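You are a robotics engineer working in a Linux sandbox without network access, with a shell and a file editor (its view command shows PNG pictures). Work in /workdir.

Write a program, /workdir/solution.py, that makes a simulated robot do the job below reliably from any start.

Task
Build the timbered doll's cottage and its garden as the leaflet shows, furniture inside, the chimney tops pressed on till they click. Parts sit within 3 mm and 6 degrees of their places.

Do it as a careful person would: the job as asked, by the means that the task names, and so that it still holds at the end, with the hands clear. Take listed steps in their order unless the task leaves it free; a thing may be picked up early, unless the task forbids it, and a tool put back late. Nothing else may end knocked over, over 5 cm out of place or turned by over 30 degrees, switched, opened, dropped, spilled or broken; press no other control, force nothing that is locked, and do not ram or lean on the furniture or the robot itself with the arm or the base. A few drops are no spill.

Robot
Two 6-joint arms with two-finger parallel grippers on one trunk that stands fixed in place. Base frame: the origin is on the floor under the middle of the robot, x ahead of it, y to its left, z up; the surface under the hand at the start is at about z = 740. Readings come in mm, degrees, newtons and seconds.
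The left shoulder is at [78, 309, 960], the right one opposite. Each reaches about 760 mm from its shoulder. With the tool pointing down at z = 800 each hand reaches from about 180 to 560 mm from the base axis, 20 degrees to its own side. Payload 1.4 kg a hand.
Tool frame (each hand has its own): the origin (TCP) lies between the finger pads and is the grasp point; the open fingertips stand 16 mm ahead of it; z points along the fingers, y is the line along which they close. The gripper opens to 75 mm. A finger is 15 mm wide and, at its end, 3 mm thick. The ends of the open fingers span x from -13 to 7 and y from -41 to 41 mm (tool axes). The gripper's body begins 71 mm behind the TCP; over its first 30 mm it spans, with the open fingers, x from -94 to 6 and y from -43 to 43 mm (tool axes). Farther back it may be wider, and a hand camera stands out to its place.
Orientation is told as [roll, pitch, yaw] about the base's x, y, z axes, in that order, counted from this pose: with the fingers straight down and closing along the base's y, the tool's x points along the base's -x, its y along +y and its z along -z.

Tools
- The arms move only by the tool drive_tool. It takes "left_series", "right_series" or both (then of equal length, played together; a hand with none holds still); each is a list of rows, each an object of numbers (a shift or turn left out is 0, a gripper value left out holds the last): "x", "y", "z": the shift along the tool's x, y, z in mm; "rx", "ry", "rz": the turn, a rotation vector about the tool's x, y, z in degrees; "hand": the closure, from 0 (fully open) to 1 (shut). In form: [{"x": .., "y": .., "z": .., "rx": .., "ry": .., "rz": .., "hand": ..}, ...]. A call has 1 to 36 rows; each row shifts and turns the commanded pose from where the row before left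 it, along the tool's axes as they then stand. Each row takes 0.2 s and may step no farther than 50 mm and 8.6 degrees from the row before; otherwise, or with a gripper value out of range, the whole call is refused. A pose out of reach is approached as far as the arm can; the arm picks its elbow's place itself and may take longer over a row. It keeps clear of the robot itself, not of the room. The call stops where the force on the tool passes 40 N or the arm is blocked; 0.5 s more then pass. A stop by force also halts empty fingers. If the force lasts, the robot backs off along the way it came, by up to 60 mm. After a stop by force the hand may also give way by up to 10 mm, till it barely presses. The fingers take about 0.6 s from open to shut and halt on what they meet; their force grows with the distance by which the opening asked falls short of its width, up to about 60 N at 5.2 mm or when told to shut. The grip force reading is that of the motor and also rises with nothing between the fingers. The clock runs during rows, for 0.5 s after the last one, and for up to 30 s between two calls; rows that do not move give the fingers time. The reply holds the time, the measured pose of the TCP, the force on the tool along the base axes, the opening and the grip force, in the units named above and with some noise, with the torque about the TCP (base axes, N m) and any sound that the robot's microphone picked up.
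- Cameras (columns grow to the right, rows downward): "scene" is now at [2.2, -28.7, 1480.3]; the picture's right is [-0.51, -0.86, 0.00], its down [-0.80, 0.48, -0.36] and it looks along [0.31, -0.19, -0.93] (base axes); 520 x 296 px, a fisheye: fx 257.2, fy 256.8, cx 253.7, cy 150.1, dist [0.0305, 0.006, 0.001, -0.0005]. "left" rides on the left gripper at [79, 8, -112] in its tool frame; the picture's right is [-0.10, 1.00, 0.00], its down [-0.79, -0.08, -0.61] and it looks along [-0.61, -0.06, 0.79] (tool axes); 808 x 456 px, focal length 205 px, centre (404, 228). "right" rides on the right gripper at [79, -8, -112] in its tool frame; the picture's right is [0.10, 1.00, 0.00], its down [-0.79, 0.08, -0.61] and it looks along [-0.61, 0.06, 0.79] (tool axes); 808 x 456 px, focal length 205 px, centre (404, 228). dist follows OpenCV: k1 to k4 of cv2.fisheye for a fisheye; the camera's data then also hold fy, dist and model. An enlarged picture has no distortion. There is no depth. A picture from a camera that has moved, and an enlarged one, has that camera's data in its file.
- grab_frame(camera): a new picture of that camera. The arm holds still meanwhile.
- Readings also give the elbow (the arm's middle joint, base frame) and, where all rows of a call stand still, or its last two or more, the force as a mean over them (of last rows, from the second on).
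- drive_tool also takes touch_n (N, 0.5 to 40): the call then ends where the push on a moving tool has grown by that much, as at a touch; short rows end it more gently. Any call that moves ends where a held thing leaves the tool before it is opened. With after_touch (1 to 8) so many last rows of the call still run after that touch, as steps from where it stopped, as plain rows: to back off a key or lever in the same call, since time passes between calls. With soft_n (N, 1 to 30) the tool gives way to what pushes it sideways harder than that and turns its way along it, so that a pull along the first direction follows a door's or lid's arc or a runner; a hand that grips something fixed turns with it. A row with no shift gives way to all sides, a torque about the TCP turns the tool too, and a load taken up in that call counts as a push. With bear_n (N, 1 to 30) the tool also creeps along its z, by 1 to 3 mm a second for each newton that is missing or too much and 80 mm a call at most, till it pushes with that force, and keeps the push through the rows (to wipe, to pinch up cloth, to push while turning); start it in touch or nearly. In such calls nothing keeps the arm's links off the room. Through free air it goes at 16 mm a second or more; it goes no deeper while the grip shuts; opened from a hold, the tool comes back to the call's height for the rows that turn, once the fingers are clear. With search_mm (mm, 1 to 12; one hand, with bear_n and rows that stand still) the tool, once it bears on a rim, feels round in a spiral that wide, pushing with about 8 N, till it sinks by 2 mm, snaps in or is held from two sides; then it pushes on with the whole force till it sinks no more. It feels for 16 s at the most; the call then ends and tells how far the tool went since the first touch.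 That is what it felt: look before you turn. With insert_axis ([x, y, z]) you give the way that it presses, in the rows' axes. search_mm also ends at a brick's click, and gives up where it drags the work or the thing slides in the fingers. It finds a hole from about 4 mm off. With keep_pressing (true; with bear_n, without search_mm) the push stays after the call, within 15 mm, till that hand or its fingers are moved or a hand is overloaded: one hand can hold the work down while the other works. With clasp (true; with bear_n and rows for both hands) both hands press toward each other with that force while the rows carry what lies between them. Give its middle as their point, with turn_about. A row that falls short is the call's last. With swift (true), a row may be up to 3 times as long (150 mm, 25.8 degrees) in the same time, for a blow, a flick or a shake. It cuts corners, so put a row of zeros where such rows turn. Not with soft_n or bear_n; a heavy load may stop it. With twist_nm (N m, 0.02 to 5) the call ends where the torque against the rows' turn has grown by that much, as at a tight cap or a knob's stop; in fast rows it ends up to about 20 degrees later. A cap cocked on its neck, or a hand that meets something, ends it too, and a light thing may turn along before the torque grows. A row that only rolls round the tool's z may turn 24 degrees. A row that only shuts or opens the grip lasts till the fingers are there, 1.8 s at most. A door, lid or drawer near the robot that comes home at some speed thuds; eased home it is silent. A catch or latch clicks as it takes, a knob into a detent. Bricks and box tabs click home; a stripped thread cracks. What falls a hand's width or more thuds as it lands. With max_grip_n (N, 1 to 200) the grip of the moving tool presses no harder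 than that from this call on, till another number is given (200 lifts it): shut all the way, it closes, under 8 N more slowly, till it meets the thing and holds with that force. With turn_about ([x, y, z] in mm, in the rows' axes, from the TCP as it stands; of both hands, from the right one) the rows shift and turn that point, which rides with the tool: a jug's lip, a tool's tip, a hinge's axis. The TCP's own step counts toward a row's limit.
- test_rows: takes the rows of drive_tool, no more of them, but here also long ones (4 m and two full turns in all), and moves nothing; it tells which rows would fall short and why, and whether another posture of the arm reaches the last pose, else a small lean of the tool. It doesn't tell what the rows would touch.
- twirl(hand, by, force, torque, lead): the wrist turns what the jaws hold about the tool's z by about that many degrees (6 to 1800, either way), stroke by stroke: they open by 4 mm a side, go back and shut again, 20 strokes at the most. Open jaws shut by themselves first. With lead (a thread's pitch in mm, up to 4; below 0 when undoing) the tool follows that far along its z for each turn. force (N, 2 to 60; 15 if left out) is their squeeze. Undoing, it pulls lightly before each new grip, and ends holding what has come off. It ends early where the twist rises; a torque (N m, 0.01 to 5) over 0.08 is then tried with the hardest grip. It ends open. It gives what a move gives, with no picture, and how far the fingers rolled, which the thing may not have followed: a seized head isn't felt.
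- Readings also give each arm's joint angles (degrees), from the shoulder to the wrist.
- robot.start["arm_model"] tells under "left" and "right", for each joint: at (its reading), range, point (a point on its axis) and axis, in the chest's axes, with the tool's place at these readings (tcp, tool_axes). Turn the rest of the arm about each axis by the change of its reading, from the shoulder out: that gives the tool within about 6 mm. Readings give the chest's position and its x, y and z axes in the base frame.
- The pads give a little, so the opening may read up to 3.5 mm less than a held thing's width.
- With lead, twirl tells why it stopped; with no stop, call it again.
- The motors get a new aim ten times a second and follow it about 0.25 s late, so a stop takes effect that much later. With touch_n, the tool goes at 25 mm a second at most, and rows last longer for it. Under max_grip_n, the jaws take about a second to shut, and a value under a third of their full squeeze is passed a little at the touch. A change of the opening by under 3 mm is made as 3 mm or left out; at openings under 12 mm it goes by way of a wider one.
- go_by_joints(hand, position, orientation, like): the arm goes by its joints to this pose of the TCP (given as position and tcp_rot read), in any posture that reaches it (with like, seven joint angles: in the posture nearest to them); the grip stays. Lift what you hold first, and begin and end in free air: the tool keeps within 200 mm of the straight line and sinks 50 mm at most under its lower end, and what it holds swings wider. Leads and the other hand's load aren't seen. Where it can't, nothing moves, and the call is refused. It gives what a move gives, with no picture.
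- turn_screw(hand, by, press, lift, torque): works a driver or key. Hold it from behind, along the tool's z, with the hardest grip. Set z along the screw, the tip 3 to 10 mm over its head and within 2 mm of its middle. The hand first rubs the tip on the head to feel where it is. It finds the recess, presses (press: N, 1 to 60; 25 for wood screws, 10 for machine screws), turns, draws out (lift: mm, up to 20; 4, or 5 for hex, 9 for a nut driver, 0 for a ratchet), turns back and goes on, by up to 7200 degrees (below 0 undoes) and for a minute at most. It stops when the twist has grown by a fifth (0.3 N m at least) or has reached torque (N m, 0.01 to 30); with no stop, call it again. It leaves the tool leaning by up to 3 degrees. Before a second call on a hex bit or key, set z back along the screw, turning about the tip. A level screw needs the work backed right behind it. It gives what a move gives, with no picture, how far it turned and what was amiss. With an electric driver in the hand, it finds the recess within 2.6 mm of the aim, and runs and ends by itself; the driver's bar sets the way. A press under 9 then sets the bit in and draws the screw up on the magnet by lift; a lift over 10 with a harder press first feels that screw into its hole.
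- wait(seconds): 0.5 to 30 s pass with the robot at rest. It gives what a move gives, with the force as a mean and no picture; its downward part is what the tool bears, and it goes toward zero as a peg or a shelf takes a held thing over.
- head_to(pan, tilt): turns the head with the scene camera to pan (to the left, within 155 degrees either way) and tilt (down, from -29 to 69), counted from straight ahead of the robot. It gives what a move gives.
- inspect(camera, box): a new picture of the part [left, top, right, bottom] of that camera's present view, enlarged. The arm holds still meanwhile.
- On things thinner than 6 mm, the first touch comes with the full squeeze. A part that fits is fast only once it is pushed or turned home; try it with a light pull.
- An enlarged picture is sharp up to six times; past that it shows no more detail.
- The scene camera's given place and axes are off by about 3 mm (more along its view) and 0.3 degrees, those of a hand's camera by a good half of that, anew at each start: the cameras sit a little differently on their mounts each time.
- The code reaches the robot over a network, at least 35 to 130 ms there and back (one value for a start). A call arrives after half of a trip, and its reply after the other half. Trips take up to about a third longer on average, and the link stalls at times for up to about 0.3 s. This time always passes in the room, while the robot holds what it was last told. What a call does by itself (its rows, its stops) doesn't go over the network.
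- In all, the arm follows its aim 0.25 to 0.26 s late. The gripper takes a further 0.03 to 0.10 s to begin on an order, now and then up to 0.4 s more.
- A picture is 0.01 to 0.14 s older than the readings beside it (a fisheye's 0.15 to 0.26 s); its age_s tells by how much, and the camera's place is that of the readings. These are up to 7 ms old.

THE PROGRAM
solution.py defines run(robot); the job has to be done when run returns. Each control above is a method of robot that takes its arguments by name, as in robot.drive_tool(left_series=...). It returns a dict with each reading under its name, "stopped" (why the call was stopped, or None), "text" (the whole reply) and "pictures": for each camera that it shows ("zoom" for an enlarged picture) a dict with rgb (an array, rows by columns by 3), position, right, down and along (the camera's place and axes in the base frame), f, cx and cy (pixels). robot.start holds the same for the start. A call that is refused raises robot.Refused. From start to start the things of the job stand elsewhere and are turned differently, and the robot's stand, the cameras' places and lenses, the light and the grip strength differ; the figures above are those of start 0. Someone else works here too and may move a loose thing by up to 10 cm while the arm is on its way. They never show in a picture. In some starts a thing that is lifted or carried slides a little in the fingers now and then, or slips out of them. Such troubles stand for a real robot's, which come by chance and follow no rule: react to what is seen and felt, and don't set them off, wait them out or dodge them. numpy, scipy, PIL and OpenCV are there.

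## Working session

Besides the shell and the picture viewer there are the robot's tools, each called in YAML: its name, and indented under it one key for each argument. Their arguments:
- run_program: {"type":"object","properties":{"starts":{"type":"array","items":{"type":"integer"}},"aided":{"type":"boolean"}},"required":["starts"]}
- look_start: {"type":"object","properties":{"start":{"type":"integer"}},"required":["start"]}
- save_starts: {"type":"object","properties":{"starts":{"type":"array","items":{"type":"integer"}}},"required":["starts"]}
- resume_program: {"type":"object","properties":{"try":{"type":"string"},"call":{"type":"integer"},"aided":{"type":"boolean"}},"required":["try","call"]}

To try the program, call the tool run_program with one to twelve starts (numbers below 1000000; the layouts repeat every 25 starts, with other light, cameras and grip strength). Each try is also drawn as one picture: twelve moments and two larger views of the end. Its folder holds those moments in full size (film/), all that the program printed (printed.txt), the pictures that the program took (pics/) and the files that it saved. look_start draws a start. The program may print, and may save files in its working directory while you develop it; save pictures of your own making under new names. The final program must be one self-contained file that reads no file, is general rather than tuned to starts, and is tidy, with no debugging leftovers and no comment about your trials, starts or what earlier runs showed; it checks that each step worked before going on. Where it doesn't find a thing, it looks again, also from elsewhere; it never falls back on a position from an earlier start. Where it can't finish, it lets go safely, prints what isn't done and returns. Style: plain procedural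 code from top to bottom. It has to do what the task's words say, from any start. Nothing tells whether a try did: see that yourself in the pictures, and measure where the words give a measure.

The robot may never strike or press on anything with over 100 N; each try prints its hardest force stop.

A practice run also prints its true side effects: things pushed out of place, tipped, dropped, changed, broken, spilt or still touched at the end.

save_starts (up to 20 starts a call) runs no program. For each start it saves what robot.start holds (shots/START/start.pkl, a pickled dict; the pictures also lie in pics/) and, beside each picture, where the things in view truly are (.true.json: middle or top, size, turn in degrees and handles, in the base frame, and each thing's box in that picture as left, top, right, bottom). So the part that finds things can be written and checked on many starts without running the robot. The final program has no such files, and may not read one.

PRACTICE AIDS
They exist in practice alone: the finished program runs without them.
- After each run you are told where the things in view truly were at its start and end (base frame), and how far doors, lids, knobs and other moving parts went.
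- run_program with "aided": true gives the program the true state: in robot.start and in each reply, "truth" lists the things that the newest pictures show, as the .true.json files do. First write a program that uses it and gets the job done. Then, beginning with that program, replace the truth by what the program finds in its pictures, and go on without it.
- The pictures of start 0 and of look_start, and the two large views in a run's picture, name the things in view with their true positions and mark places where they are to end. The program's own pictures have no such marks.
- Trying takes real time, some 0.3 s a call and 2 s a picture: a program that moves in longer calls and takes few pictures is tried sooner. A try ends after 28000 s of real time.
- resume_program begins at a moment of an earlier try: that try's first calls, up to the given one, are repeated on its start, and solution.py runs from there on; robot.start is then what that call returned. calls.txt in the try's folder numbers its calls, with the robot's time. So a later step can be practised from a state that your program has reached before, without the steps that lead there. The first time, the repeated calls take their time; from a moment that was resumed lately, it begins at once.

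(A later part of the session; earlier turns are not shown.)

```bash
cd /workdir; cat src/a_geom.py src/b_kit.py
```

```text
import cv2
import numpy as np
from scipy.spatial import ConvexHull
from scipy.spatial.transform import Rotation

# ---------------------------------------------------------------------------
# Poses: 4 x 4 matrices, millimetres; angles in degrees unless named otherwise
# ---------------------------------------------------------------------------

DOWN = np.diag([-1.0, 1.0, -1.0])
X, Y, Z = np.eye(3)


def unit(v):
    v = np.asarray(v, float)
    return v / (np.linalg.norm(v, axis=-1, keepdims=True) + 1e-12)


def rodrigues(radians):
    return cv2.Rodrigues(np.array(radians, float))[0]


def turn(axis, degrees):
    return rodrigues(unit(axis) * np.radians(degrees))


def rotvec(R):
    return Rotation.from_matrix(R).as_rotvec()


def pose(p=(0, 0, 0), R=None):
    T = np.eye(4)
    T[:3, 3] = p
    if R is not None:
        T[:3, :3] = R
    return T


def flat_pose(x, y, z=0.0, yaw=0.0):
    return pose((x, y, z), turn(Z, yaw))


def inverse(T):
    return pose(-T[:3, :3].T @ T[:3, 3], T[:3, :3].T)


def apply(T, points):
    return np.asarray(points, float) @ T[:3, :3].T + T[:3, 3]


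def shifted(T, shift):
    return pose(T[:3, 3] + shift, T[:3, :3])


def turned(T, R, about):
    return pose(about + R @ (T[:3, 3] - about), R @ T[:3, :3])


def nudged(T, twist):
    """T moved by a twist: a shift and a turn in radians about its own origin."""
    return pose(T[:3, 3] + twist[:3], rodrigues(twist[3:]) @ T[:3, :3])


def twist_between(A, B):
    """The twist that takes pose A to pose B."""
    return np.r_[B[:3, 3] - A[:3, 3], rotvec(B[:3, :3] @ A[:3, :3].T)]


def gap(A, B):
    """Distance and angle between two poses."""
    d = twist_between(A, B)
    return np.linalg.norm(d[:3]), np.degrees(np.linalg.norm(d[3:]))


def yaw_of(T):
    return np.degrees(np.arctan2(T[1, 0], T[0, 0]))


def angle_between(a, b):
    return np.degrees(np.arccos(np.clip(unit(a) @ unit(b), -1, 1)))


# ---------------------------------------------------------------------------
# Shapes: unions of coloured convex solids
# ---------------------------------------------------------------------------

MAX_PLANES = 26


def solid(points, colour, smooth=False):
    """The convex hull of points, as planes and edges."""
    points = np.asarray(points, float)
    hull = ConvexHull(points)
    planes = []
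    for plane in hull.equations:
        if not any(np.abs(plane - known).max() < 1e-4 for known in planes):
            planes.append(plane)
    edges = []
    for i, neighbours in enumerate(hull.neighbors):
        for j in neighbours[neighbours > i]:
            a, b = hull.equations[i, :3], hull.equations[j, :3]
            if a @ b < 0.9999:
                ends = np.intersect1d(hull.simplices[i], hull.simplices[j])
                edges.append((points[ends[0]], points[ends[1]], a, b, smooth and a @ b > 0.8))
    planes += [planes[0]] * (MAX_PLANES - len(planes))
    return {"points": points[hull.vertices], "planes": np.array(planes), "edges": edges,
            "colour": np.array(colour, float)}


def block(x0, x1, y0, y1, z0, z1, colour):
    return solid([(x, y, z) for x in (x0, x1) for y in (y0, y1) for z in (z0, z1)], colour)


def box(x, y, dx, dy, z0, z1, colour):
    return block(x - dx / 2, x + dx / 2, y - dy / 2, y + dy / 2, z0, z1, colour)


def circle(x, y, z, radius, n=20):
    a = np.arange(n) * 2 * np.pi / n
    return np.c_[x + radius * np.cos(a), y + radius * np.sin(a), np.full(n, z)]


def cone(x, y, r0, r1, z0, z1, colour, n=20):
    return solid(np.r_[circle(x, y, z0, r0, n), circle(x, y, z1, r1, n)], colour, True)


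def disc(x, y, radius, z0, z1, colour, n=20):
    return cone(x, y, radius, radius, z0, z1, colour, n)


def ring(x, y, inner, outer, z0, z1, colour, n=16):
    rims = [circle(x, y, z, r, n) for z in (z0, z1) for r in (inner, outer)]
    return [solid([rim[k] for rim in rims for k in (i - 1, i)], colour, True) for i in range(n)]


def frame(x, y, dx, dy, wall, z0, z1, colour):
    """Four walls around a pocket of dx by dy."""
    return ([box(x + s * (dx + wall) / 2, y, wall, dy + 2 * wall, z0, z1, colour) for s in (-1, 1)]
            + [box(x, y + s * (dy + wall) / 2, dx, wall, z0, z1, colour) for s in (-1, 1)])


def skin(solids, spacing):
    """Points all over the surface of solids, their corners among them."""
    found = [s["points"] for s in solids]
    for s in solids:
        for a, b, c in s["points"][ConvexHull(s["points"]).simplices]:
            n = int(2 * max(np.linalg.norm(b - a), np.linalg.norm(c - a)) / spacing) + 1
            u, v = np.mgrid[:n + 1, :n + 1].reshape(2, -1, 1) / n
            found.append((a + u * (b - a) + v * (c - a))[(u + v)[:, 0] < 1.001])
    points = np.concatenate(found)
    return points[np.unique(np.round(points / spacing), axis=0, return_index=True)[1]]


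def shape(solids, spacing=1.5):
    """Packs solids into arrays, with sample points along their edges."""
    samples = []
    for s in solids:
        for a, b, n0, n1, smooth in s["edges"]:
            length = np.linalg.norm(b - a)
            count = max(1, int(length / spacing))
            for k in range(count if length > 0.8 else 0):
                samples.append(np.r_[a + (b - a) * (k + 0.5) / count, (b - a) / length, n0, n1,
                                     smooth, length / count, (k * 0.618 + len(samples) // 97 * 0.37) % 1])
    samples = np.array(samples)
    low = np.array([s["points"].min(0) for s in solids])
    high = np.array([s["points"].max(0) for s in solids])
    return {"planes": np.array([s["planes"] for s in solids]), "low": low, "high": high,
            "colours": np.array([s["colour"] for s in solids]),
            "points": np.concatenate([s["points"] for s in solids]),
            "at": samples[:, :3], "along": samples[:, 3:6], "sides": samples[:, 6:12].reshape(-1, 2, 3),
            "smooth": samples[:, 12] > 0, "length": samples[:, 13], "lot": samples[:, 14]}


# ---------------------------------------------------------------------------
# The kit. Its frame lies on the mat under the middle of the cottage, x to the
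# back, y to the left. A part's frame lies in the middle of its underside.
# ---------------------------------------------------------------------------

GRASS, PINE, STONE, OAK = (103, 130, 60), (190, 152, 96), (172, 161, 137), (86, 60, 40)
MAT, EARTH, BRASS, PLASTER = (139, 116, 92), (113, 92, 68), (155, 108, 32), (258, 244, 205)
BEAM, RED, GLASS, BRICK = (101, 70, 43), (197, 87, 63), (150, 155, 150), (183, 105, 75)
SLATE, TILE, PINK, CLAY = (119, 119, 122), (188, 102, 74), (216, 151, 151), (203, 121, 79)
LEAF, BARK, CASK, BLUE = (90, 123, 67), (84, 58, 39), (150, 104, 64), (80, 96, 124)
WHITE, CAP, SOOT, STEEL = (225, 210, 184), (163, 150, 127), (58, 50, 42), (85, 85, 82)
MASK = (-1, -1, -1)  # the colour of what pictures are not asked about

TABLE_Z, LAWN_Z, POST_Z = -9.0, 13.6, 71.6
LOFT_Z = POST_Z + 5
ROOF_Z = 71.0
STUB_Z = ROOF_Z + 69.4
CAP_Z = STUB_Z + 24
MAT_BOX = (-254.0, 65.7, -389.6, 389.6)
TABLE_FRONT = -290.0


def lathe(profile, colour):
    """A turned shape from pairs of radius and height."""
    return [cone(0, 0, a[0], b[0], a[1], b[1], colour) for a, b in zip(profile, profile[1:])]


def prism(outline, x0, x1, colour):
    return solid([(x, y, z) for x in (x0, x1) for y, z in outline], colour)


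def painted(y0, y1, z0, z1, colour):
    return block(-2.1, 2.1, y0, y1, z0, z1, colour)


def wall_solids(length, studs=(), sill=True):
    end = length / 2 - 3.5
    return ([box(0, 0, 4, length, 0, 57.6, PLASTER), painted(-end, end, 51.9, 56.1, BEAM)]
            + [painted(-end, end, 15.9, 20.1, BEAM)] * sill
            + [painted(y - 1.9, y + 1.9, 2, 51.9, BEAM) for y in studs])


def gable_solids():
    return [prism([(-41, 8), (41, 8), (0, 49)], -2, 2, PLASTER), box(0, 0, 4, 60, 0, 8, PLASTER),
            painted(-14, 14, 30.8, 34, BEAM), painted(-37, 37, 8, 11.4, BEAM)]


def fence_solids():
    outline = [(-2.1, 8), (2.1, 8), (-2.1, 26), (2.1, 26), (0, 29)]
    return ([box(0, 0, 4, 62, 0, 8, WHITE), box(0, 0, 2.5, 60, 18, 21.5, WHITE)]
            + [prism([(7 * k + y, z) for y, z in outline], -2, 2, WHITE) for k in range(-4, 5)])


def loft_solids():
    solids = [box(0, 0, 96, 156, 0, 5, PINE), box(0, 0, 40, 5, 5, 29, PLASTER)] + frame(0, 33, 22, 38, 3, 5, 8, BLUE)
    for y in (-70, 70):
        solids += [box(0, y + s * 3.95, 61.2, 3.1, 5, 13, OAK) for s in (-1, 1)]
        solids += [solid([(s * x, y + dy, z) for dy in (-5.5, 5.5)
                          for x, z in ((30.6, 5), (45, 5), (45, 7.5), (39.5, 13), (30.6, 13))], OAK) for s in (-1, 1)]
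    return solids


def roof_solids():
    slabs = [solid([(s * x, y, z) for y in (-82, 82) for x, z in ((57.4, 2.4), (55, 0), (0, 59.6), (0, 54.8))], SLATE)
             for s in (-1, 1)]
    peg = [(a * w, b * w - 48, z) for a in (-1, 1) for b in (-1, 1) for w, z in ((5, 69.4), (5, 76), (3.8, 78))]
    return slabs + [box(0, 0, 8, 163.2, 55.6, 68, TILE), box(0, -48, 20, 22, 49.6, 69.4, BRICK), solid(peg, PINE)]


def chimney_solids():
    pegs = [cone(0, y, 2.5, r, z0, z1, PINE, 12) for y in (-10, 10) for r, z0, z1 in ((2.5, 24, 29.4), (1.5, 29.4, 31))]
    return [box(0, 0, 20, 22, 0, 20, BRICK), box(0, 0, 22, 34, 20, 24, CAP)] + pegs


def post_solids():
    solids = []
    for sx in (-1, 1):
        for sy in (-1, 1):
            pieces = ((-2.5, 6, -2.5, 6), (-6, -2.5, 2.5, 6), (2.5, 6, -6, -2.5), (-6, -2.5, -6, -2.5))
            solids += [block(sx * (40 + a), sx * (40 + b), sy * (70 + c), sy * (70 + d), LAWN_Z, POST_Z, OAK)
                       for a, b, c, d in pieces]
            solids.append(disc(sx * 40, sy * 70, 2, POST_Z, POST_Z + 4, BRASS, 12))
        solids += [box(x, sx * 20, dx, dy, LAWN_Z, POST_Z, OAK)
                   for x, dx, dy in ((-44.25, 3.5, 12), (-40, 5, 5), (-35.75, 3.5, 12))]
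    return solids


def garden_solids():
    z = LAWN_Z
    return ([box(-28, 0, 170, 250, 0, z - 0.1, GRASS), box(0, 0, 80, 140, z - 0.1, z, PINE),
             block(-112, -44, -11, 11, z - 0.1, z, STONE)]
            + frame(15, 28, 20, 44, 3, z, z + 4, OAK) + frame(0, -41, 38, 18, 3, z, z + 4, STONE)
            + frame(-100, 52, 4.7, 64.3, 3.6, z, z + 8, STONE) + frame(-100, -52, 4.7, 64.3, 3.6, z, z + 8, STONE)
            + ring(-36, -103, 10.9, 14.2, z, z + 4, STONE) + ring(-28, 106.2, 3.9, 8.4, z, z + 11.6, EARTH))


def holder_solids(x, y, length, height):
    end = length / 2 + 7
    return ([box(x + s * 5.3, y, 5.8, 2 * end, 0, height, PINE) for s in (-1, 1)]
            + [box(x, y + s * (end - 3), 4.8, 6, 0, height, PINE) for s in (-1, 1)])


def kind(solids, faces, turns=(0, 180)):
    """A kind of part. Faces are what the pads may take: the axis they close along and a box.

    Turns are those about z that leave it the same; a turned part has none listed.
    """
    form = shape(solids)
    size = np.ptp(form["points"], axis=0).max()
    return {"shape": form, "skin": skin(solids, max(2.5, size / 25)), "size": size, "turns": turns,
            "middle": (form["points"].min(0) + form["points"].max(0)) / 2,
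            "faces": [(axis, np.reshape(b, (3, 2))) for axis, b in faces]}


def wall_kind(solids, length):
    return kind(solids, [(0, (-2, 2, -length / 2, length / 2, 0, 57.6))])


KINDS = {
    "stair": kind([block(-9, 9, 6 * k - 21, 21, 7 * k, 7 * k + 7, PINE) for k in range(7)],
                  [(0, (-9, 9, -21, 21, 0, 49))], (0,)),
    "fireplace": kind([box(0, 0, 36, 16, 0, 22.5, BRICK), box(0, 0, 36.4, 16.4, 22.5, 26.3, OAK),
                       box(0, 0, 24, 16, 26.3, 46, BRICK), box(0, 0, 20, 16.2, 3.7, 19, SOOT)],
                      [(1, (-12, 12, -8, 8, 0, 46)), (0, (-12, 12, -8, 8, 26.3, 46))]),
    "side wall": wall_kind(wall_solids(74, (-12, 12)), 74),
    "long wall": wall_kind(wall_solids(134, (-48, -24, 0, 24, 48)), 134),
    "door": wall_kind(wall_solids(34, sill=False) + [painted(-11, 11, 0, 46.1, RED)], 34),
    "window": wall_kind(wall_solids(44) + [painted(-8.4, 8.4, 26.6, 43, GLASS)], 44),
    "loft": kind(loft_solids(), [(1, (-20, 20, -2.5, 2.5, 5, 29))], (0,)),
    "cot": kind([block(-10, 10, -18, 15.6, 0, 8, OAK), block(-10, 10, 15.6, 18, 0, 17, OAK),
                 block(-6.8, 6.8, 7.4, 14.7, 8, 11.5, WHITE), block(-9.4, 9.4, -17.3, 6, 8, 11.7, PINK)],
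                [(0, (-10, 10, -18, 18, 0, 10))], (0,)),
    "gable": kind(gable_solids(), [(0, (-2, 2, -41, 41, 0, 49))]),
    "roof": kind(roof_solids(), [(0, (-4, 4, -37, 81, 56, 68))], (0,)),
    "chimney": kind(chimney_solids(), [(0, (-11, 11, -17, 17, 10, 24)), (1, (-11, 11, -17, 17, 10, 24)),
                                       (0, (-10, 10, -11, 11, 0, 20)), (1, (-10, 10, -11, 11, 0, 20))]),
    "pot": kind(lathe([(6, 0), (6, 2), (5.5, 3), (5.25, 12), (6, 13), (6, 15)], CLAY) + [disc(0, 0, 4, 15, 15.1, SOOT)],
                [(0, (-6, 6, -1, 1, 0, 15))], ()),
    "barrel": kind(lathe([(9.3, 0), (10.6, 8.7), (10.6, 16.3), (9.3, 25)], CASK), [(0, (-10.6, 10.6, -1, 1, 5, 20))], ()),
    "tree": kind(lathe([(1.9, 0), (3.5, 2.5), (3.5, 36.5)], BARK)
                 + lathe([(5, 36.5), (13.1, 41.5), (16.1, 53), (13.2, 64.5), (4.9, 70.6)], LEAF),
                 [(0, (-3.5, 3.5, -1, 1, 3, 36)), (0, (-16.1, 16.1, -1, 1, 48, 58))], ()),
    "fence": kind(fence_solids(), [(0, (-2, 2, -31, 31, 0, 27))]),
}

# The leaflet's steps in order: the kind of part, its place, and how deep it is sunk into what takes it.
STEPS = [
    ("stair", flat_pose(15, 28, LAWN_Z), 4), ("fireplace", flat_pose(0, -41, LAWN_Z), 4),
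    ("long wall", flat_pose(40, 0, LAWN_Z), 58),
    ("side wall", flat_pose(0, -70, LAWN_Z, 90), 58), ("side wall", flat_pose(0, 70, LAWN_Z, 90), 58),
    ("door", flat_pose(-40, 0, LAWN_Z), 58),
    ("window", flat_pose(-40, -45, LAWN_Z), 58), ("window", flat_pose(-40, 45, LAWN_Z), 58),
    ("loft", flat_pose(0, 0, POST_Z), 4),
    ("cot", flat_pose(0, 33, LOFT_Z), 3),
    ("gable", flat_pose(0, 70, LOFT_Z, 90), 8), ("gable", flat_pose(0, -70, LOFT_Z, 90), 8),
    ("roof", flat_pose(0, 0, ROOF_Z), 6),
    ("chimney", flat_pose(0, -48, STUB_Z), 8.6),
    ("pot", flat_pose(0, -38, CAP_Z), 7), ("pot", flat_pose(0, -58, CAP_Z), 7),
    ("barrel", flat_pose(-36, -103, LAWN_Z), 4), ("tree", flat_pose(-28, 106.2, LAWN_Z), 11.6),
    ("fence", flat_pose(-100, 52, LAWN_Z), 8), ("fence", flat_pose(-100, -52, LAWN_Z), 8),
]

# The holders that are fixed to the mat: what they are made for, their place, the slot's length and depth.
HOLDERS = [("long wall", 33.6, 232, 134, 13), ("side wall", -70.4, 200, 74, 13), ("side wall", -18.4, 200, 74, 13),
           ("door", -18.4, 320, 34, 13), ("window", -70.4, 320, 44, 13), ("window", -122.4, 182, 44, 13),
           ("gable", -126.4, -215, 60, 7.8), ("gable", -74.4, -215, 60, 7.8),
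           ("fence", -156.4, 55, 62, 9.8), ("fence", -156.4, -55, 62, 9.8)]

FIXED = ([(shape(solids), np.eye(4)) for solids in
          [garden_solids(), post_solids(), [block(*MAT_BOX, TABLE_Z, 0, MAT)],
           [box(-216.5, 45, 20, 20, 0, 14, PINE), disc(-216.5, 45, 4, 14, 14.1, OAK)]]
          + [holder_solids(*holder[1:]) for holder in HOLDERS]])


# ---------------------------------------------------------------------------
# The robot's own shape
# ---------------------------------------------------------------------------

# Sections of a finger: z, its rear edge and its thickness. The front edge is straight.
FINGER = [(16, -5, 1.9), (8, -13, 3.2), (-4, -23.5, 5.2), (-16, -33.5, 8.5), (-30, -47.5, 14.5),
          (-42, -62, 19.5), (-52, -90, 23.5), (-62, -94, 23.5)]
FINGER_FRONT = 6.3


def finger_solids(side, colour, grow=0.0):
    sections = [[(x, side * y, z + grow) for x in (rear - grow, FINGER_FRONT + grow) for y in (-grow, thick + grow)]
                for z, rear, thick in FINGER]
    return [solid(a + b, colour) for a, b in zip(sections, sections[1:])] + [
        block(-94, FINGER_FRONT, 0, side * 24, -70, -62, colour)]


PALM = [block(-96, 7, -44, 44, -84, -61, MASK), disc(-44, 0, 31, -175, -84, MASK, 12),
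        block(-96, -72, -16, 16, -105, -84, MASK), block(-15, 75, -14, 14, -126, -114, MASK),
        block(70, 102, -23, 23, -135, -102, MASK)]
LINKS = [block(-42, 42, -45, 45, 60, 309, MASK), block(-55, 55, -45, 45, -45, 292, MASK),
         block(-88, 35, -42, 42, -38, 106, MASK)]
WRIST = np.array([-44, 0, -166.3])

FINGER_SHAPES = [shape(finger_solids(side, STEEL)[:-1]) for side in (-1, 1)]
FINGER_MASKS = [shape(finger_solids(side, MASK, 0.7), 50) for side in (-1, 1)]
PALM_MASK, LINK_MASKS = shape(PALM, 50), [shape([link], 50) for link in LINKS]
FINGER_SKIN = np.r_[skin(finger_solids(1, MASK)[:3], 2.5), skin(finger_solids(1, MASK)[3:], 7)]
PALM_SKIN, LINK_SKINS = skin(PALM, 16), [skin([link], 40) for link in LINKS]

# Where the arms must not go: the table, the leaning leaflet behind the mat, and the room's right side.
ROOM = shape([block(TABLE_FRONT, 900, -900, 900, -200, TABLE_Z, MASK), block(-900, 900, -900, -665, -200, 900, MASK),
              solid([(x, y, z) for y in (-290, 290) for x, z in ((78, TABLE_Z), (240, 270), (400, 270), (400, TABLE_Z))], MASK)], 999)
# The robot's platform and the mast of its head, in the base frame.
TRUNK = shape([block(-300, 160, -420, 420, 500, 895, MASK), block(-300, 40, -70, 70, 895, 1600, MASK)], 999)
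```

```bash
cd /workdir; cat src/c_see.py src/d_arm.py
```

```text
# ---------------------------------------------------------------------------
# Pictures: projecting shapes into them and fitting poses to their edges
# ---------------------------------------------------------------------------

TABLE_COLOUR = np.array([215.0, 203.0, 180.0])

BLOOM = 0.22  # pixels by which a bright face seems to spread into a black one


def camera_pose(picture):
    R = np.column_stack([picture["right"], picture["down"], picture["along"]])
    u, _, vt = np.linalg.svd(R)
    return pose(picture["position"], u @ vt)


def make_view(picture, T):
    """A picture without distortion, with the pose of its camera."""
    image = np.asarray(picture["rgb"], np.float32)
    return {"image": cv2.GaussianBlur(image, (0, 0), 0.7), "T": T, "f": float(picture["f"]),
            "centre": np.array([picture["cx"], picture["cy"]], float) - 0.5,
            "size": np.array(image.shape[1::-1])}


def project(view, points):
    """Pixels and depths of points."""
    local = apply(inverse(view["T"]), points)
    depth = np.maximum(local[..., 2], 1e-3)
    return view["centre"] + view["f"] * local[..., :2] / depth[..., None], local[..., 2]


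def rays(view, pixels):
    """Directions through pixels, scaled to unit depth."""
    local = np.c_[(pixels - view["centre"]) / view["f"], np.ones(len(pixels))]
    return local @ view["T"][:3, :3].T


def sample(view, pixels):
    flat = pixels.reshape(-1, 2).astype(np.float32)
    rows = -(-len(flat) // 1000)
    grid = np.resize(flat, (rows, 1000, 2))
    got = cv2.remap(view["image"], grid, None, cv2.INTER_LINEAR, borderMode=cv2.BORDER_REPLICATE)
    return got.reshape(-1, 3)[:len(flat)].reshape(pixels.shape[:-1] + (3,))


def cast(bodies, origin, directions):
    """What rays meet first: depth, shaded colour and the index of the body."""
    n = len(directions)
    depth, which = np.full(n, np.inf), np.full(n, -1)
    colour = np.tile(TABLE_COLOUR, (n, 1))
    for index, (form, T) in enumerate(bodies):
        o = apply(inverse(T), origin)
        d = directions @ T[:3, :3]
        per = (1 / np.where(np.abs(d) < 1e-9, 1e-9, d)).astype(np.float32)
        a, b = (form["low"].min(0) - o) * per, (form["high"].max(0) - o) * per
        near = np.flatnonzero(np.maximum(np.minimum(a, b).max(1), 0) <= np.maximum(a, b).min(1))
        enter, leave = 0.0, np.inf
        for k in range(3):
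            a = (form["low"][:, k] - o[k]).astype(np.float32) * per[near, k, None]
            b = (form["high"][:, k] - o[k]).astype(np.float32) * per[near, k, None]
            enter, leave = np.maximum(enter, np.minimum(a, b)), np.minimum(leave, np.maximum(a, b))
        ray, part = np.nonzero(enter <= leave)
        if not len(ray):
            continue
        ray = near[ray]
        normals = form["planes"][part, :, :3]
        rate = np.einsum("ijk,ik->ij", normals, d[ray])
        rate[np.abs(rate) < 1e-9] = 1e-9
        t = -(form["planes"][..., :3] @ o + form["planes"][..., 3])[part] / rate
        entering = np.where(rate < 0, t, -np.inf)
        face, first = entering.argmax(1), entering.max(1)
        hit = np.flatnonzero((first <= np.where(rate > 0, t, np.inf).min(1)) & (first > 0) & (first < depth[ray]))
        hit = hit[np.argsort(-first[hit])]
        up = normals[hit, face[hit]] @ T[2, :3]
        depth[ray[hit]], which[ray[hit]] = first[hit], index
        colour[ray[hit]] = form["colours"][part[hit]] * (0.56 + 0.44 * np.clip(up, -0.5, 1))[:, None]
    return depth, colour, which


def visible_edges(view, bodies, wanted, pitch=5.0, most=900):
    """Points on the edges of the wanted bodies that should show, with the colours on both sides."""
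    origin = view["T"][:3, 3]
    found = []
    for index in wanted:
        form, T = bodies[index]
        facing = np.einsum("ijk,ik->ij", form["sides"], apply(inverse(T), origin) - form["at"]) > 0
        pixel, depth = project(view, apply(T, form["at"]))
        keep = np.where(form["smooth"], facing[:, 0] != facing[:, 1], facing.any(1))
        keep &= (depth > 20) & (pixel > 4).all(1) & (pixel < view["size"] - 5).all(1)
        keep = np.flatnonzero(keep)
        run = project(view, apply(T, form["at"][keep] + 0.1 * form["along"][keep]))[0] - pixel[keep]
        share = np.linalg.norm(run, axis=1) * 10 * form["length"][keep] / pitch
        share *= min(1, 2 * most / (np.minimum(share, 1).sum() + 1))
        chosen = form["lot"][keep] < share
        keep, run = keep[chosen], unit(run[chosen])
        found.append((np.full(len(keep), index), keep, form["at"][keep], pixel[keep], depth[keep],
                      np.c_[-run[:, 1], run[:, 0]]))
    body, number, at, pixel, depth, normal = (np.concatenate(column) for column in zip(*found))
    n = len(body)
    met, colour, which = cast(bodies, origin, rays(view, np.r_[pixel, pixel - normal, pixel + normal]))
    before, after = colour[n:2 * n], colour[2 * n:]
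    masked = (before[:, 0] < 0) | (after[:, 0] < 0)
    keep = (met[:n] > depth - 0.15) & (np.linalg.norm(after - before, axis=1) > 14) & ~masked
    return {"body": body[keep], "number": number[keep], "at": at[keep], "normal": normal[keep],
            "before": before[keep], "after": after[keep]}


def edge_points(edges, bodies):
    points = np.zeros_like(edges["at"])
    for index in np.unique(edges["body"]):
        mine = edges["body"] == index
        points[mine] = apply(bodies[index][1], edges["at"][mine])
    return points


def edge_response(view, edges, pixel, reach):
    """How much the picture looks like each edge, at whole pixels along its normal."""
    steps = np.arange(-reach - 2, reach + 3)
    profile = sample(view, pixel[:, None] + steps[None, :, None] * edges["normal"][:, None]) / view.get("gain", 1.0)
    step = edges["after"] - edges["before"]
    size = np.linalg.norm(step, axis=1)[:, None]
    slope = profile[:, 3:-1] - profile[:, 1:-3]
    along = np.einsum("ijk,ik->ij", slope, unit(step))
    agree = np.clip(along / (np.linalg.norm(slope, axis=2) + 1), 0, 1)
    miss = (colour_distance(profile[:, :-4], edges["before"][:, None])
            + colour_distance(profile[:, 4:], edges["after"][:, None]))
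    strength = np.clip(along, 0, None) / (0.25 * size + 8)
    return along, agree ** 2 * strength / (1 + strength) * 2 / (1 + miss)


def colour_distance(seen, expected):
    """A squared distance that forgives shade more than hue."""
    ratio = np.log((np.maximum(seen, 0) + 20) / (np.maximum(expected, 0) + 20))
    shade = ratio.mean(-1, keepdims=True)
    return (shade[..., 0] / 0.55) ** 2 + ((ratio - shade) ** 2).sum(-1) / 0.22 ** 2


def edge_matches(view, edges, pixel, reach):
    """For each edge point the three best places along its normal, and their quality."""
    along, quality = edge_response(view, edges, pixel, reach + 1)
    left, middle, right = along[:, :-2], along[:, 1:-1], along[:, 2:]
    quality = np.where((middle >= left) & (middle > right), quality[:, 1:-1], 0)
    offset = np.arange(-reach, reach + 1) + 0.5 * (left - right) / np.minimum(left - 2 * middle + right, -1e-6)
    light = edges["after"].sum(1), edges["before"].sum(1)
    offset += BLOOM * ((light[0] - light[1]) / (light[0] + light[1]))[:, None]
    best = np.argsort(-quality, axis=1)[:, :3]
    return np.take_along_axis(offset, best, 1), np.take_along_axis(quality, best, 1)


def edge_gradient(view, points, normal):
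    """How far an edge point moves along its normal in the picture, per millimetre in space."""
    local = apply(inverse(view["T"]), points)
    g = np.c_[normal, -(normal * local[:, :2]).sum(1) / local[:, 2]] * (view["f"] / local[:, 2:])
    return g @ view["T"][:3, :3].T


def pick_matches(offset, quality, moved, sigma):
    """The residual and weight of the match that best suits the present fit."""
    residual = offset - moved[:, None]
    weight = np.where(quality > 0.12, quality, 0) / (1 + (residual / sigma) ** 2) ** 2
    best = weight.argmax(1)[:, None]
    return np.take_along_axis(residual, best, 1)[:, 0], np.take_along_axis(weight, best, 1)[:, 0]


def spread(mm, degrees):
    """The covariance of a pose from its standard deviations."""
    return np.diag(np.r_[np.broadcast_to(mm, 3), np.radians(np.broadcast_to(degrees, 3))] ** 2.0)


def best_shift(view, edges, pixel, reach):
    """The shift of all edge points in the picture that most of them agree with."""
    quality = edge_response(view, edges, pixel, reach)[1]
    grid = np.mgrid[-reach:reach + 1, -reach:reach + 1].reshape(2, -1).T
    grid = grid[np.linalg.norm(grid, axis=1) <= reach]
    heading = np.round(np.arctan2(edges["normal"][:, 1], edges["normal"][:, 0]) * 12 / np.pi).astype(int) % 24
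    votes = np.zeros(len(grid))
    for h in np.unique(heading):
        mine = heading == h
        at = grid @ unit(edges["normal"][mine].mean(0))
        votes += np.interp(at, np.arange(-reach, reach + 1), quality[mine].sum(0)) / mine.sum() ** 0.25
    return grid[votes.argmax()]


def fit(views, bodies, wanted, T, cov, camera=False, reaches=(5, 3, 2), search=0, begin=None, most=900):
    """Refines the pose T, of the wanted bodies or of the camera, so that their edges meet those seen.

    Returns the pose, its covariance and the share of the edges that were found.
    """
    prior, information = T, np.linalg.inv(cov)
    bodies, views = list(bodies), list(views)
    T = T if begin is None else begin
    normal_matrix, found = information, 0.0
    for stage, reach in enumerate(([search] if search else []) + list(reaches)):
        if camera:
            views = [dict(view, T=T) for view in views]
        else:
            for index in wanted:
                bodies[index] = (bodies[index][0], T)
        rows = []
        for view in views:
            edges = visible_edges(view, bodies, wanted, 3.0, most)
            if len(edges["at"]) < 6:
                continue
            points = edge_points(edges, bodies)
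            pixel = project(view, points)[0]
            g = edge_gradient(view, points, edges["normal"])
            J = np.c_[g, np.cross(points - T[:3, 3], g)] * (-1 if camera else 1)
            if search and stage == 0:
                offset = edges["normal"] @ best_shift(view, edges, pixel, reach)
                rows.append((J, np.tile(offset[:, None], 3), np.full((len(J), 3), 0.2)))
                break
            rows.append((J, *edge_matches(view, edges, pixel, reach)))
        if not rows:
            return prior, cov, 0.0
        J, offset, quality = (np.concatenate(column) for column in zip(*rows))
        away, twist = twist_between(prior, T), np.zeros(6)
        for sigma in np.geomspace(reach * 0.9, max(0.7, reach * 0.3), 6):
            residual, weight = pick_matches(offset, quality, J @ twist, sigma)
            trust = weight / (1.5 * max(1.0, sigma)) ** 2
            normal_matrix = information + J.T @ (J * trust[:, None])
            twist += np.linalg.solve(normal_matrix, J.T @ (trust * residual) - information @ (away + twist))
        T = nudged(T, twist)
        found = float(np.mean((weight > 0.08) & (np.abs(residual) < 1.2)))
    return T, np.linalg.inv(normal_matrix), found
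# ---------------------------------------------------------------------------
# Arms: kinematics, and learning how the true hand differs from its readings
# ---------------------------------------------------------------------------

HANDS = ("left", "right")
JOINTS = [0, 1, 3, 4, 5, 6]
STRAIGHT_ELBOW = 22.0
# Unknowns of an arm: shift and tilt of its foot, and per joint its offset, sag and backlash,
# and the shift and turn of its camera on the mount.
FOOT, OFFSET, SAG, BACKLASH, MOUNT = (slice(k, k + 6) for k in range(0, 30, 6))
ARM_DOUBT = np.r_[[12.0] * 3, [0.012] * 3, [2.0] * 6, 0.01, 0.15, 0.15, 0.5, 0.5, 0.01,
                  0.12, 0.04, 0.04, 0.04, 0.1, 0.1, [1.7] * 3, [0.003] * 3]
MODEL_NOISE = spread(0.3, 0.07)


def read_pose(reply, hand):
    R = Rotation.from_euler("xyz", reply[hand + "_tcp_rot"], degrees=True).as_matrix()
    return pose(reply[hand + "_position"], R @ DOWN)


def make_arm(start, hand):
    model = start["arm_model"][hand]
    chest = np.array([0.0, 0.0, np.round(start["chest position"][2])])
    u, _, vt = np.linalg.svd(np.array(model["tool_axes"]).T)
    arm = {"hand": hand, "at": np.array(model["at"])[JOINTS], "range": np.array(model["range"])[JOINTS],
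           "points": np.array(model["point"])[JOINTS] + chest, "axes": unit(np.array(model["axis"])[JOINTS]),
           "tool": pose(model["tcp"] + chest, u @ vt)}
    arm.update(q=arm["at"].copy(), aim=arm["tool"], lean=np.zeros(6), kit=np.eye(4), held=None,
               width=start[hand + "_gripper_width"], errors=np.zeros(30), doubt=np.diag(ARM_DOUBT ** 2),
               mount=inverse(arm["tool"]) @ camera_pose(start["pictures"][hand]), droop=np.zeros(6),
               lens=dict(make_view(start["pictures"][hand], None), image=None))
    square = np.array([0, 0, 90, 90, 90, 0.0])
    arm["tool"], arm["points"], arm["axes"] = chain(arm, square)
    arm["at"] = square
    return arm


def chain(arm, q):
    """The tool's pose and the joints' points and axes at the angles q, as the robot reckons them."""
    R, t = np.eye(3), np.zeros(3)
    points, axes = np.zeros((6, 3)), np.zeros((6, 3))
    for i, angle in enumerate(np.radians(q - arm["at"])):
        points[i], axes[i] = R @ arm["points"][i] + t, R @ arm["axes"][i]
        R = R @ rodrigues(arm["axes"][i] * angle)
        t = points[i] - R @ arm["points"][i]
    return pose(t, R) @ arm["tool"], points, axes


def jacobian(point, points, axes):
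    """The twist at a point per degree of each joint."""
    return np.radians(np.vstack([np.cross(axes, point - points).T, axes.T]))


def solve_joints(arm, T):
    """Joint angles for reckoned tool poses, elbow up, and how far the poses lie out of reach."""
    P, A = arm["points"], arm["axes"]
    whole = T @ inverse(arm["tool"])
    R = whole[..., :3, :3]
    wrist = R @ [P[5, 0], P[5, 1], P[4, 2]] + whole[..., :3, 3] - P[0]
    azimuth = np.arctan2(wrist[..., 1], wrist[..., 0])
    c, s = np.cos(azimuth)[..., None], np.sin(azimuth)[..., None]
    radial, across = c * R[..., 0, :] + s * R[..., 1, :], c * R[..., 1, :] - s * R[..., 0, :]
    pitch, swing = np.arctan2(radial[..., 2], R[..., 2, 2]), -np.arcsin(np.clip(across[..., 2], -1, 1))
    roll = np.arctan2(across[..., 0], across[..., 1])
    drop = P[3, 2] - P[4, 2]
    out = np.hypot(wrist[..., 0], wrist[..., 1]) + P[0, 0] + drop * np.sin(pitch) - P[1, 0]
    up = wrist[..., 2] + P[0, 2] + drop * np.cos(pitch) - P[1, 2]
    upper, fore = np.linalg.norm(P[2] - P[1]), np.linalg.norm(P[3] - P[2])
    span = np.hypot(out, up)
    bend = np.arccos(np.clip((span ** 2 - upper ** 2 - fore ** 2) / (2 * upper * fore), -1, 1))
    shoulder = np.arctan2(out, up) - np.arctan2(fore * np.sin(bend), upper + fore * np.cos(bend))
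    elbow = bend - np.arctan2(P[3, 0] - P[2, 0], P[3, 2] - P[2, 2])
    change = [azimuth * A[0, 2], shoulder, elbow, pitch - shoulder - elbow, swing * A[4, 0], roll * A[5, 2]]
    return arm["at"] + np.degrees(np.stack(change, -1)), span - upper - fore


def foot_of(arm, errors):
    return arm["kit"] @ turned(pose(errors[FOOT][:3]), rodrigues(errors[FOOT][3:]), arm["points"][0])


def true_chain(arm, q, lean, errors=None):
    """The tool's true pose in the kit's frame, with the joints' points, axes and loads."""
    errors = arm["errors"] if errors is None else errors
    T, P, A = chain(arm, q)
    weights = ((1, 12, P[1:3].mean(0)), (2, 10, P[2:4].mean(0)), (3, 6, P[4]), (5, 8, P[5] + 40 * T[:3, 2]))
    load = sum(newtons / 1000 * (np.cross(centre - P, -Z) * A).sum(1) * (np.arange(6) <= link)
               for link, newtons, centre in weights)
    T, P, A = chain(arm, q + errors[OFFSET] + errors[SAG] * load - errors[BACKLASH] * lean)
    foot = foot_of(arm, errors)
    return foot @ T, apply(foot, P), A @ foot[:3, :3].T, load


def mount_of(arm, errors=None):
    return nudged(arm["mount"], (arm["errors"] if errors is None else errors)[MOUNT])


def camera_model(arm, q, errors):
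    """The hand camera's true pose, and its derivative by the arm's unknowns."""
    T, P, A, load = true_chain(arm, q, arm["lean"], errors)
    camera = T @ mount_of(arm, errors)
    J = jacobian(camera[:3, 3], P, A)
    K, R, O = arm["kit"][:3, :3], T[:3, :3], np.zeros((3, 3))
    foot = np.block([[K, np.cross(K.T, camera[:3, 3] - P[0]).T], [O, K]])
    return camera, np.hstack([foot, J, J * load, -J * arm["lean"], np.block([[R, O], [O, R]])])


def learn_arm(arm, q, camera, cov):
    """A Kalman step: the camera was seen to be there at the angles q."""
    errors = arm["errors"]
    for _ in range(3):
        expected, H = camera_model(arm, q, errors)
        gain = arm["doubt"] @ H.T @ np.linalg.inv(H @ arm["doubt"] @ H.T + cov)
        errors = arm["errors"] + gain @ (twist_between(expected, camera) + H @ (errors - arm["errors"]))
    arm["errors"], arm["doubt"] = errors, arm["doubt"] - gain @ H @ arm["doubt"]


def rough_joints(arm, goals):
    """The readings at which the tool is near true poses, and a cost that is infinite out of reach."""
    q, beyond = solve_joints(arm, inverse(foot_of(arm, arm["errors"])) @ goals)
    q = q - arm["errors"][OFFSET]
    room = np.minimum(q - arm["range"][:, 0], arm["range"][:, 1] - q)
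    room[..., 2] = np.minimum(room[..., 2], q[..., 2] - STRAIGHT_ELBOW)
    room[..., 4] -= 8
    cost = (np.clip(1 - (room - 6) / 16, 0, None) ** 2).sum(-1)
    return q, np.where((room.min(-1) > 6) & (beyond < 0), cost, np.inf)


def joints_for(arm, goal):
    """The readings at which the tool truly is at goal."""
    q = rough_joints(arm, goal)[0]
    return q - arm["errors"][SAG] * true_chain(arm, q, np.zeros(6))[3]


def tool_of(arm):
    return true_chain(arm, arm["q"], arm["lean"])[0]


def note_joints(arm, q):
    arm["lean"] = np.clip(arm["lean"] + np.where(np.abs(q - arm["q"]) > 0.04, q - arm["q"], 0) / 0.15, -1, 1)
    arm["q"] = q


def read_joints(arm, reply):
    """The joint angles that best agree with all readings of a reply."""
    q = np.array(reply[arm["hand"] + "_joint angles"])[JOINTS]
    T, P, A = chain(arm, q)
    weight = np.r_[[1 / 0.12] * 3, [1 / 0.0012] * 3]
    J = np.vstack([jacobian(T[:3, 3], P, A) * weight[:, None], np.eye(6) / 0.05])
    miss = np.r_[twist_between(T, read_pose(reply, arm["hand"])) * weight, np.zeros(6)]
    return q + np.linalg.lstsq(J, miss, rcond=None)[0]


def rows_through(start, poses):
    """Rows of drive_tool that take the commanded pose from start through the poses."""
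    rows = []
    for goal in poses:
        distance, angle = gap(start, goal)
        count = int(max(distance / 48, angle / 8.4)) + 1
        twist = twist_between(start, goal) / count
        for _ in range(count):
            local = np.r_[twist[:3] @ start[:3, :3], np.degrees(twist[3:] @ start[:3, :3])]
            rows.append(dict(zip(("x", "y", "z", "rx", "ry", "rz"), local.tolist())))
            start = nudged(start, twist)
    return rows
```

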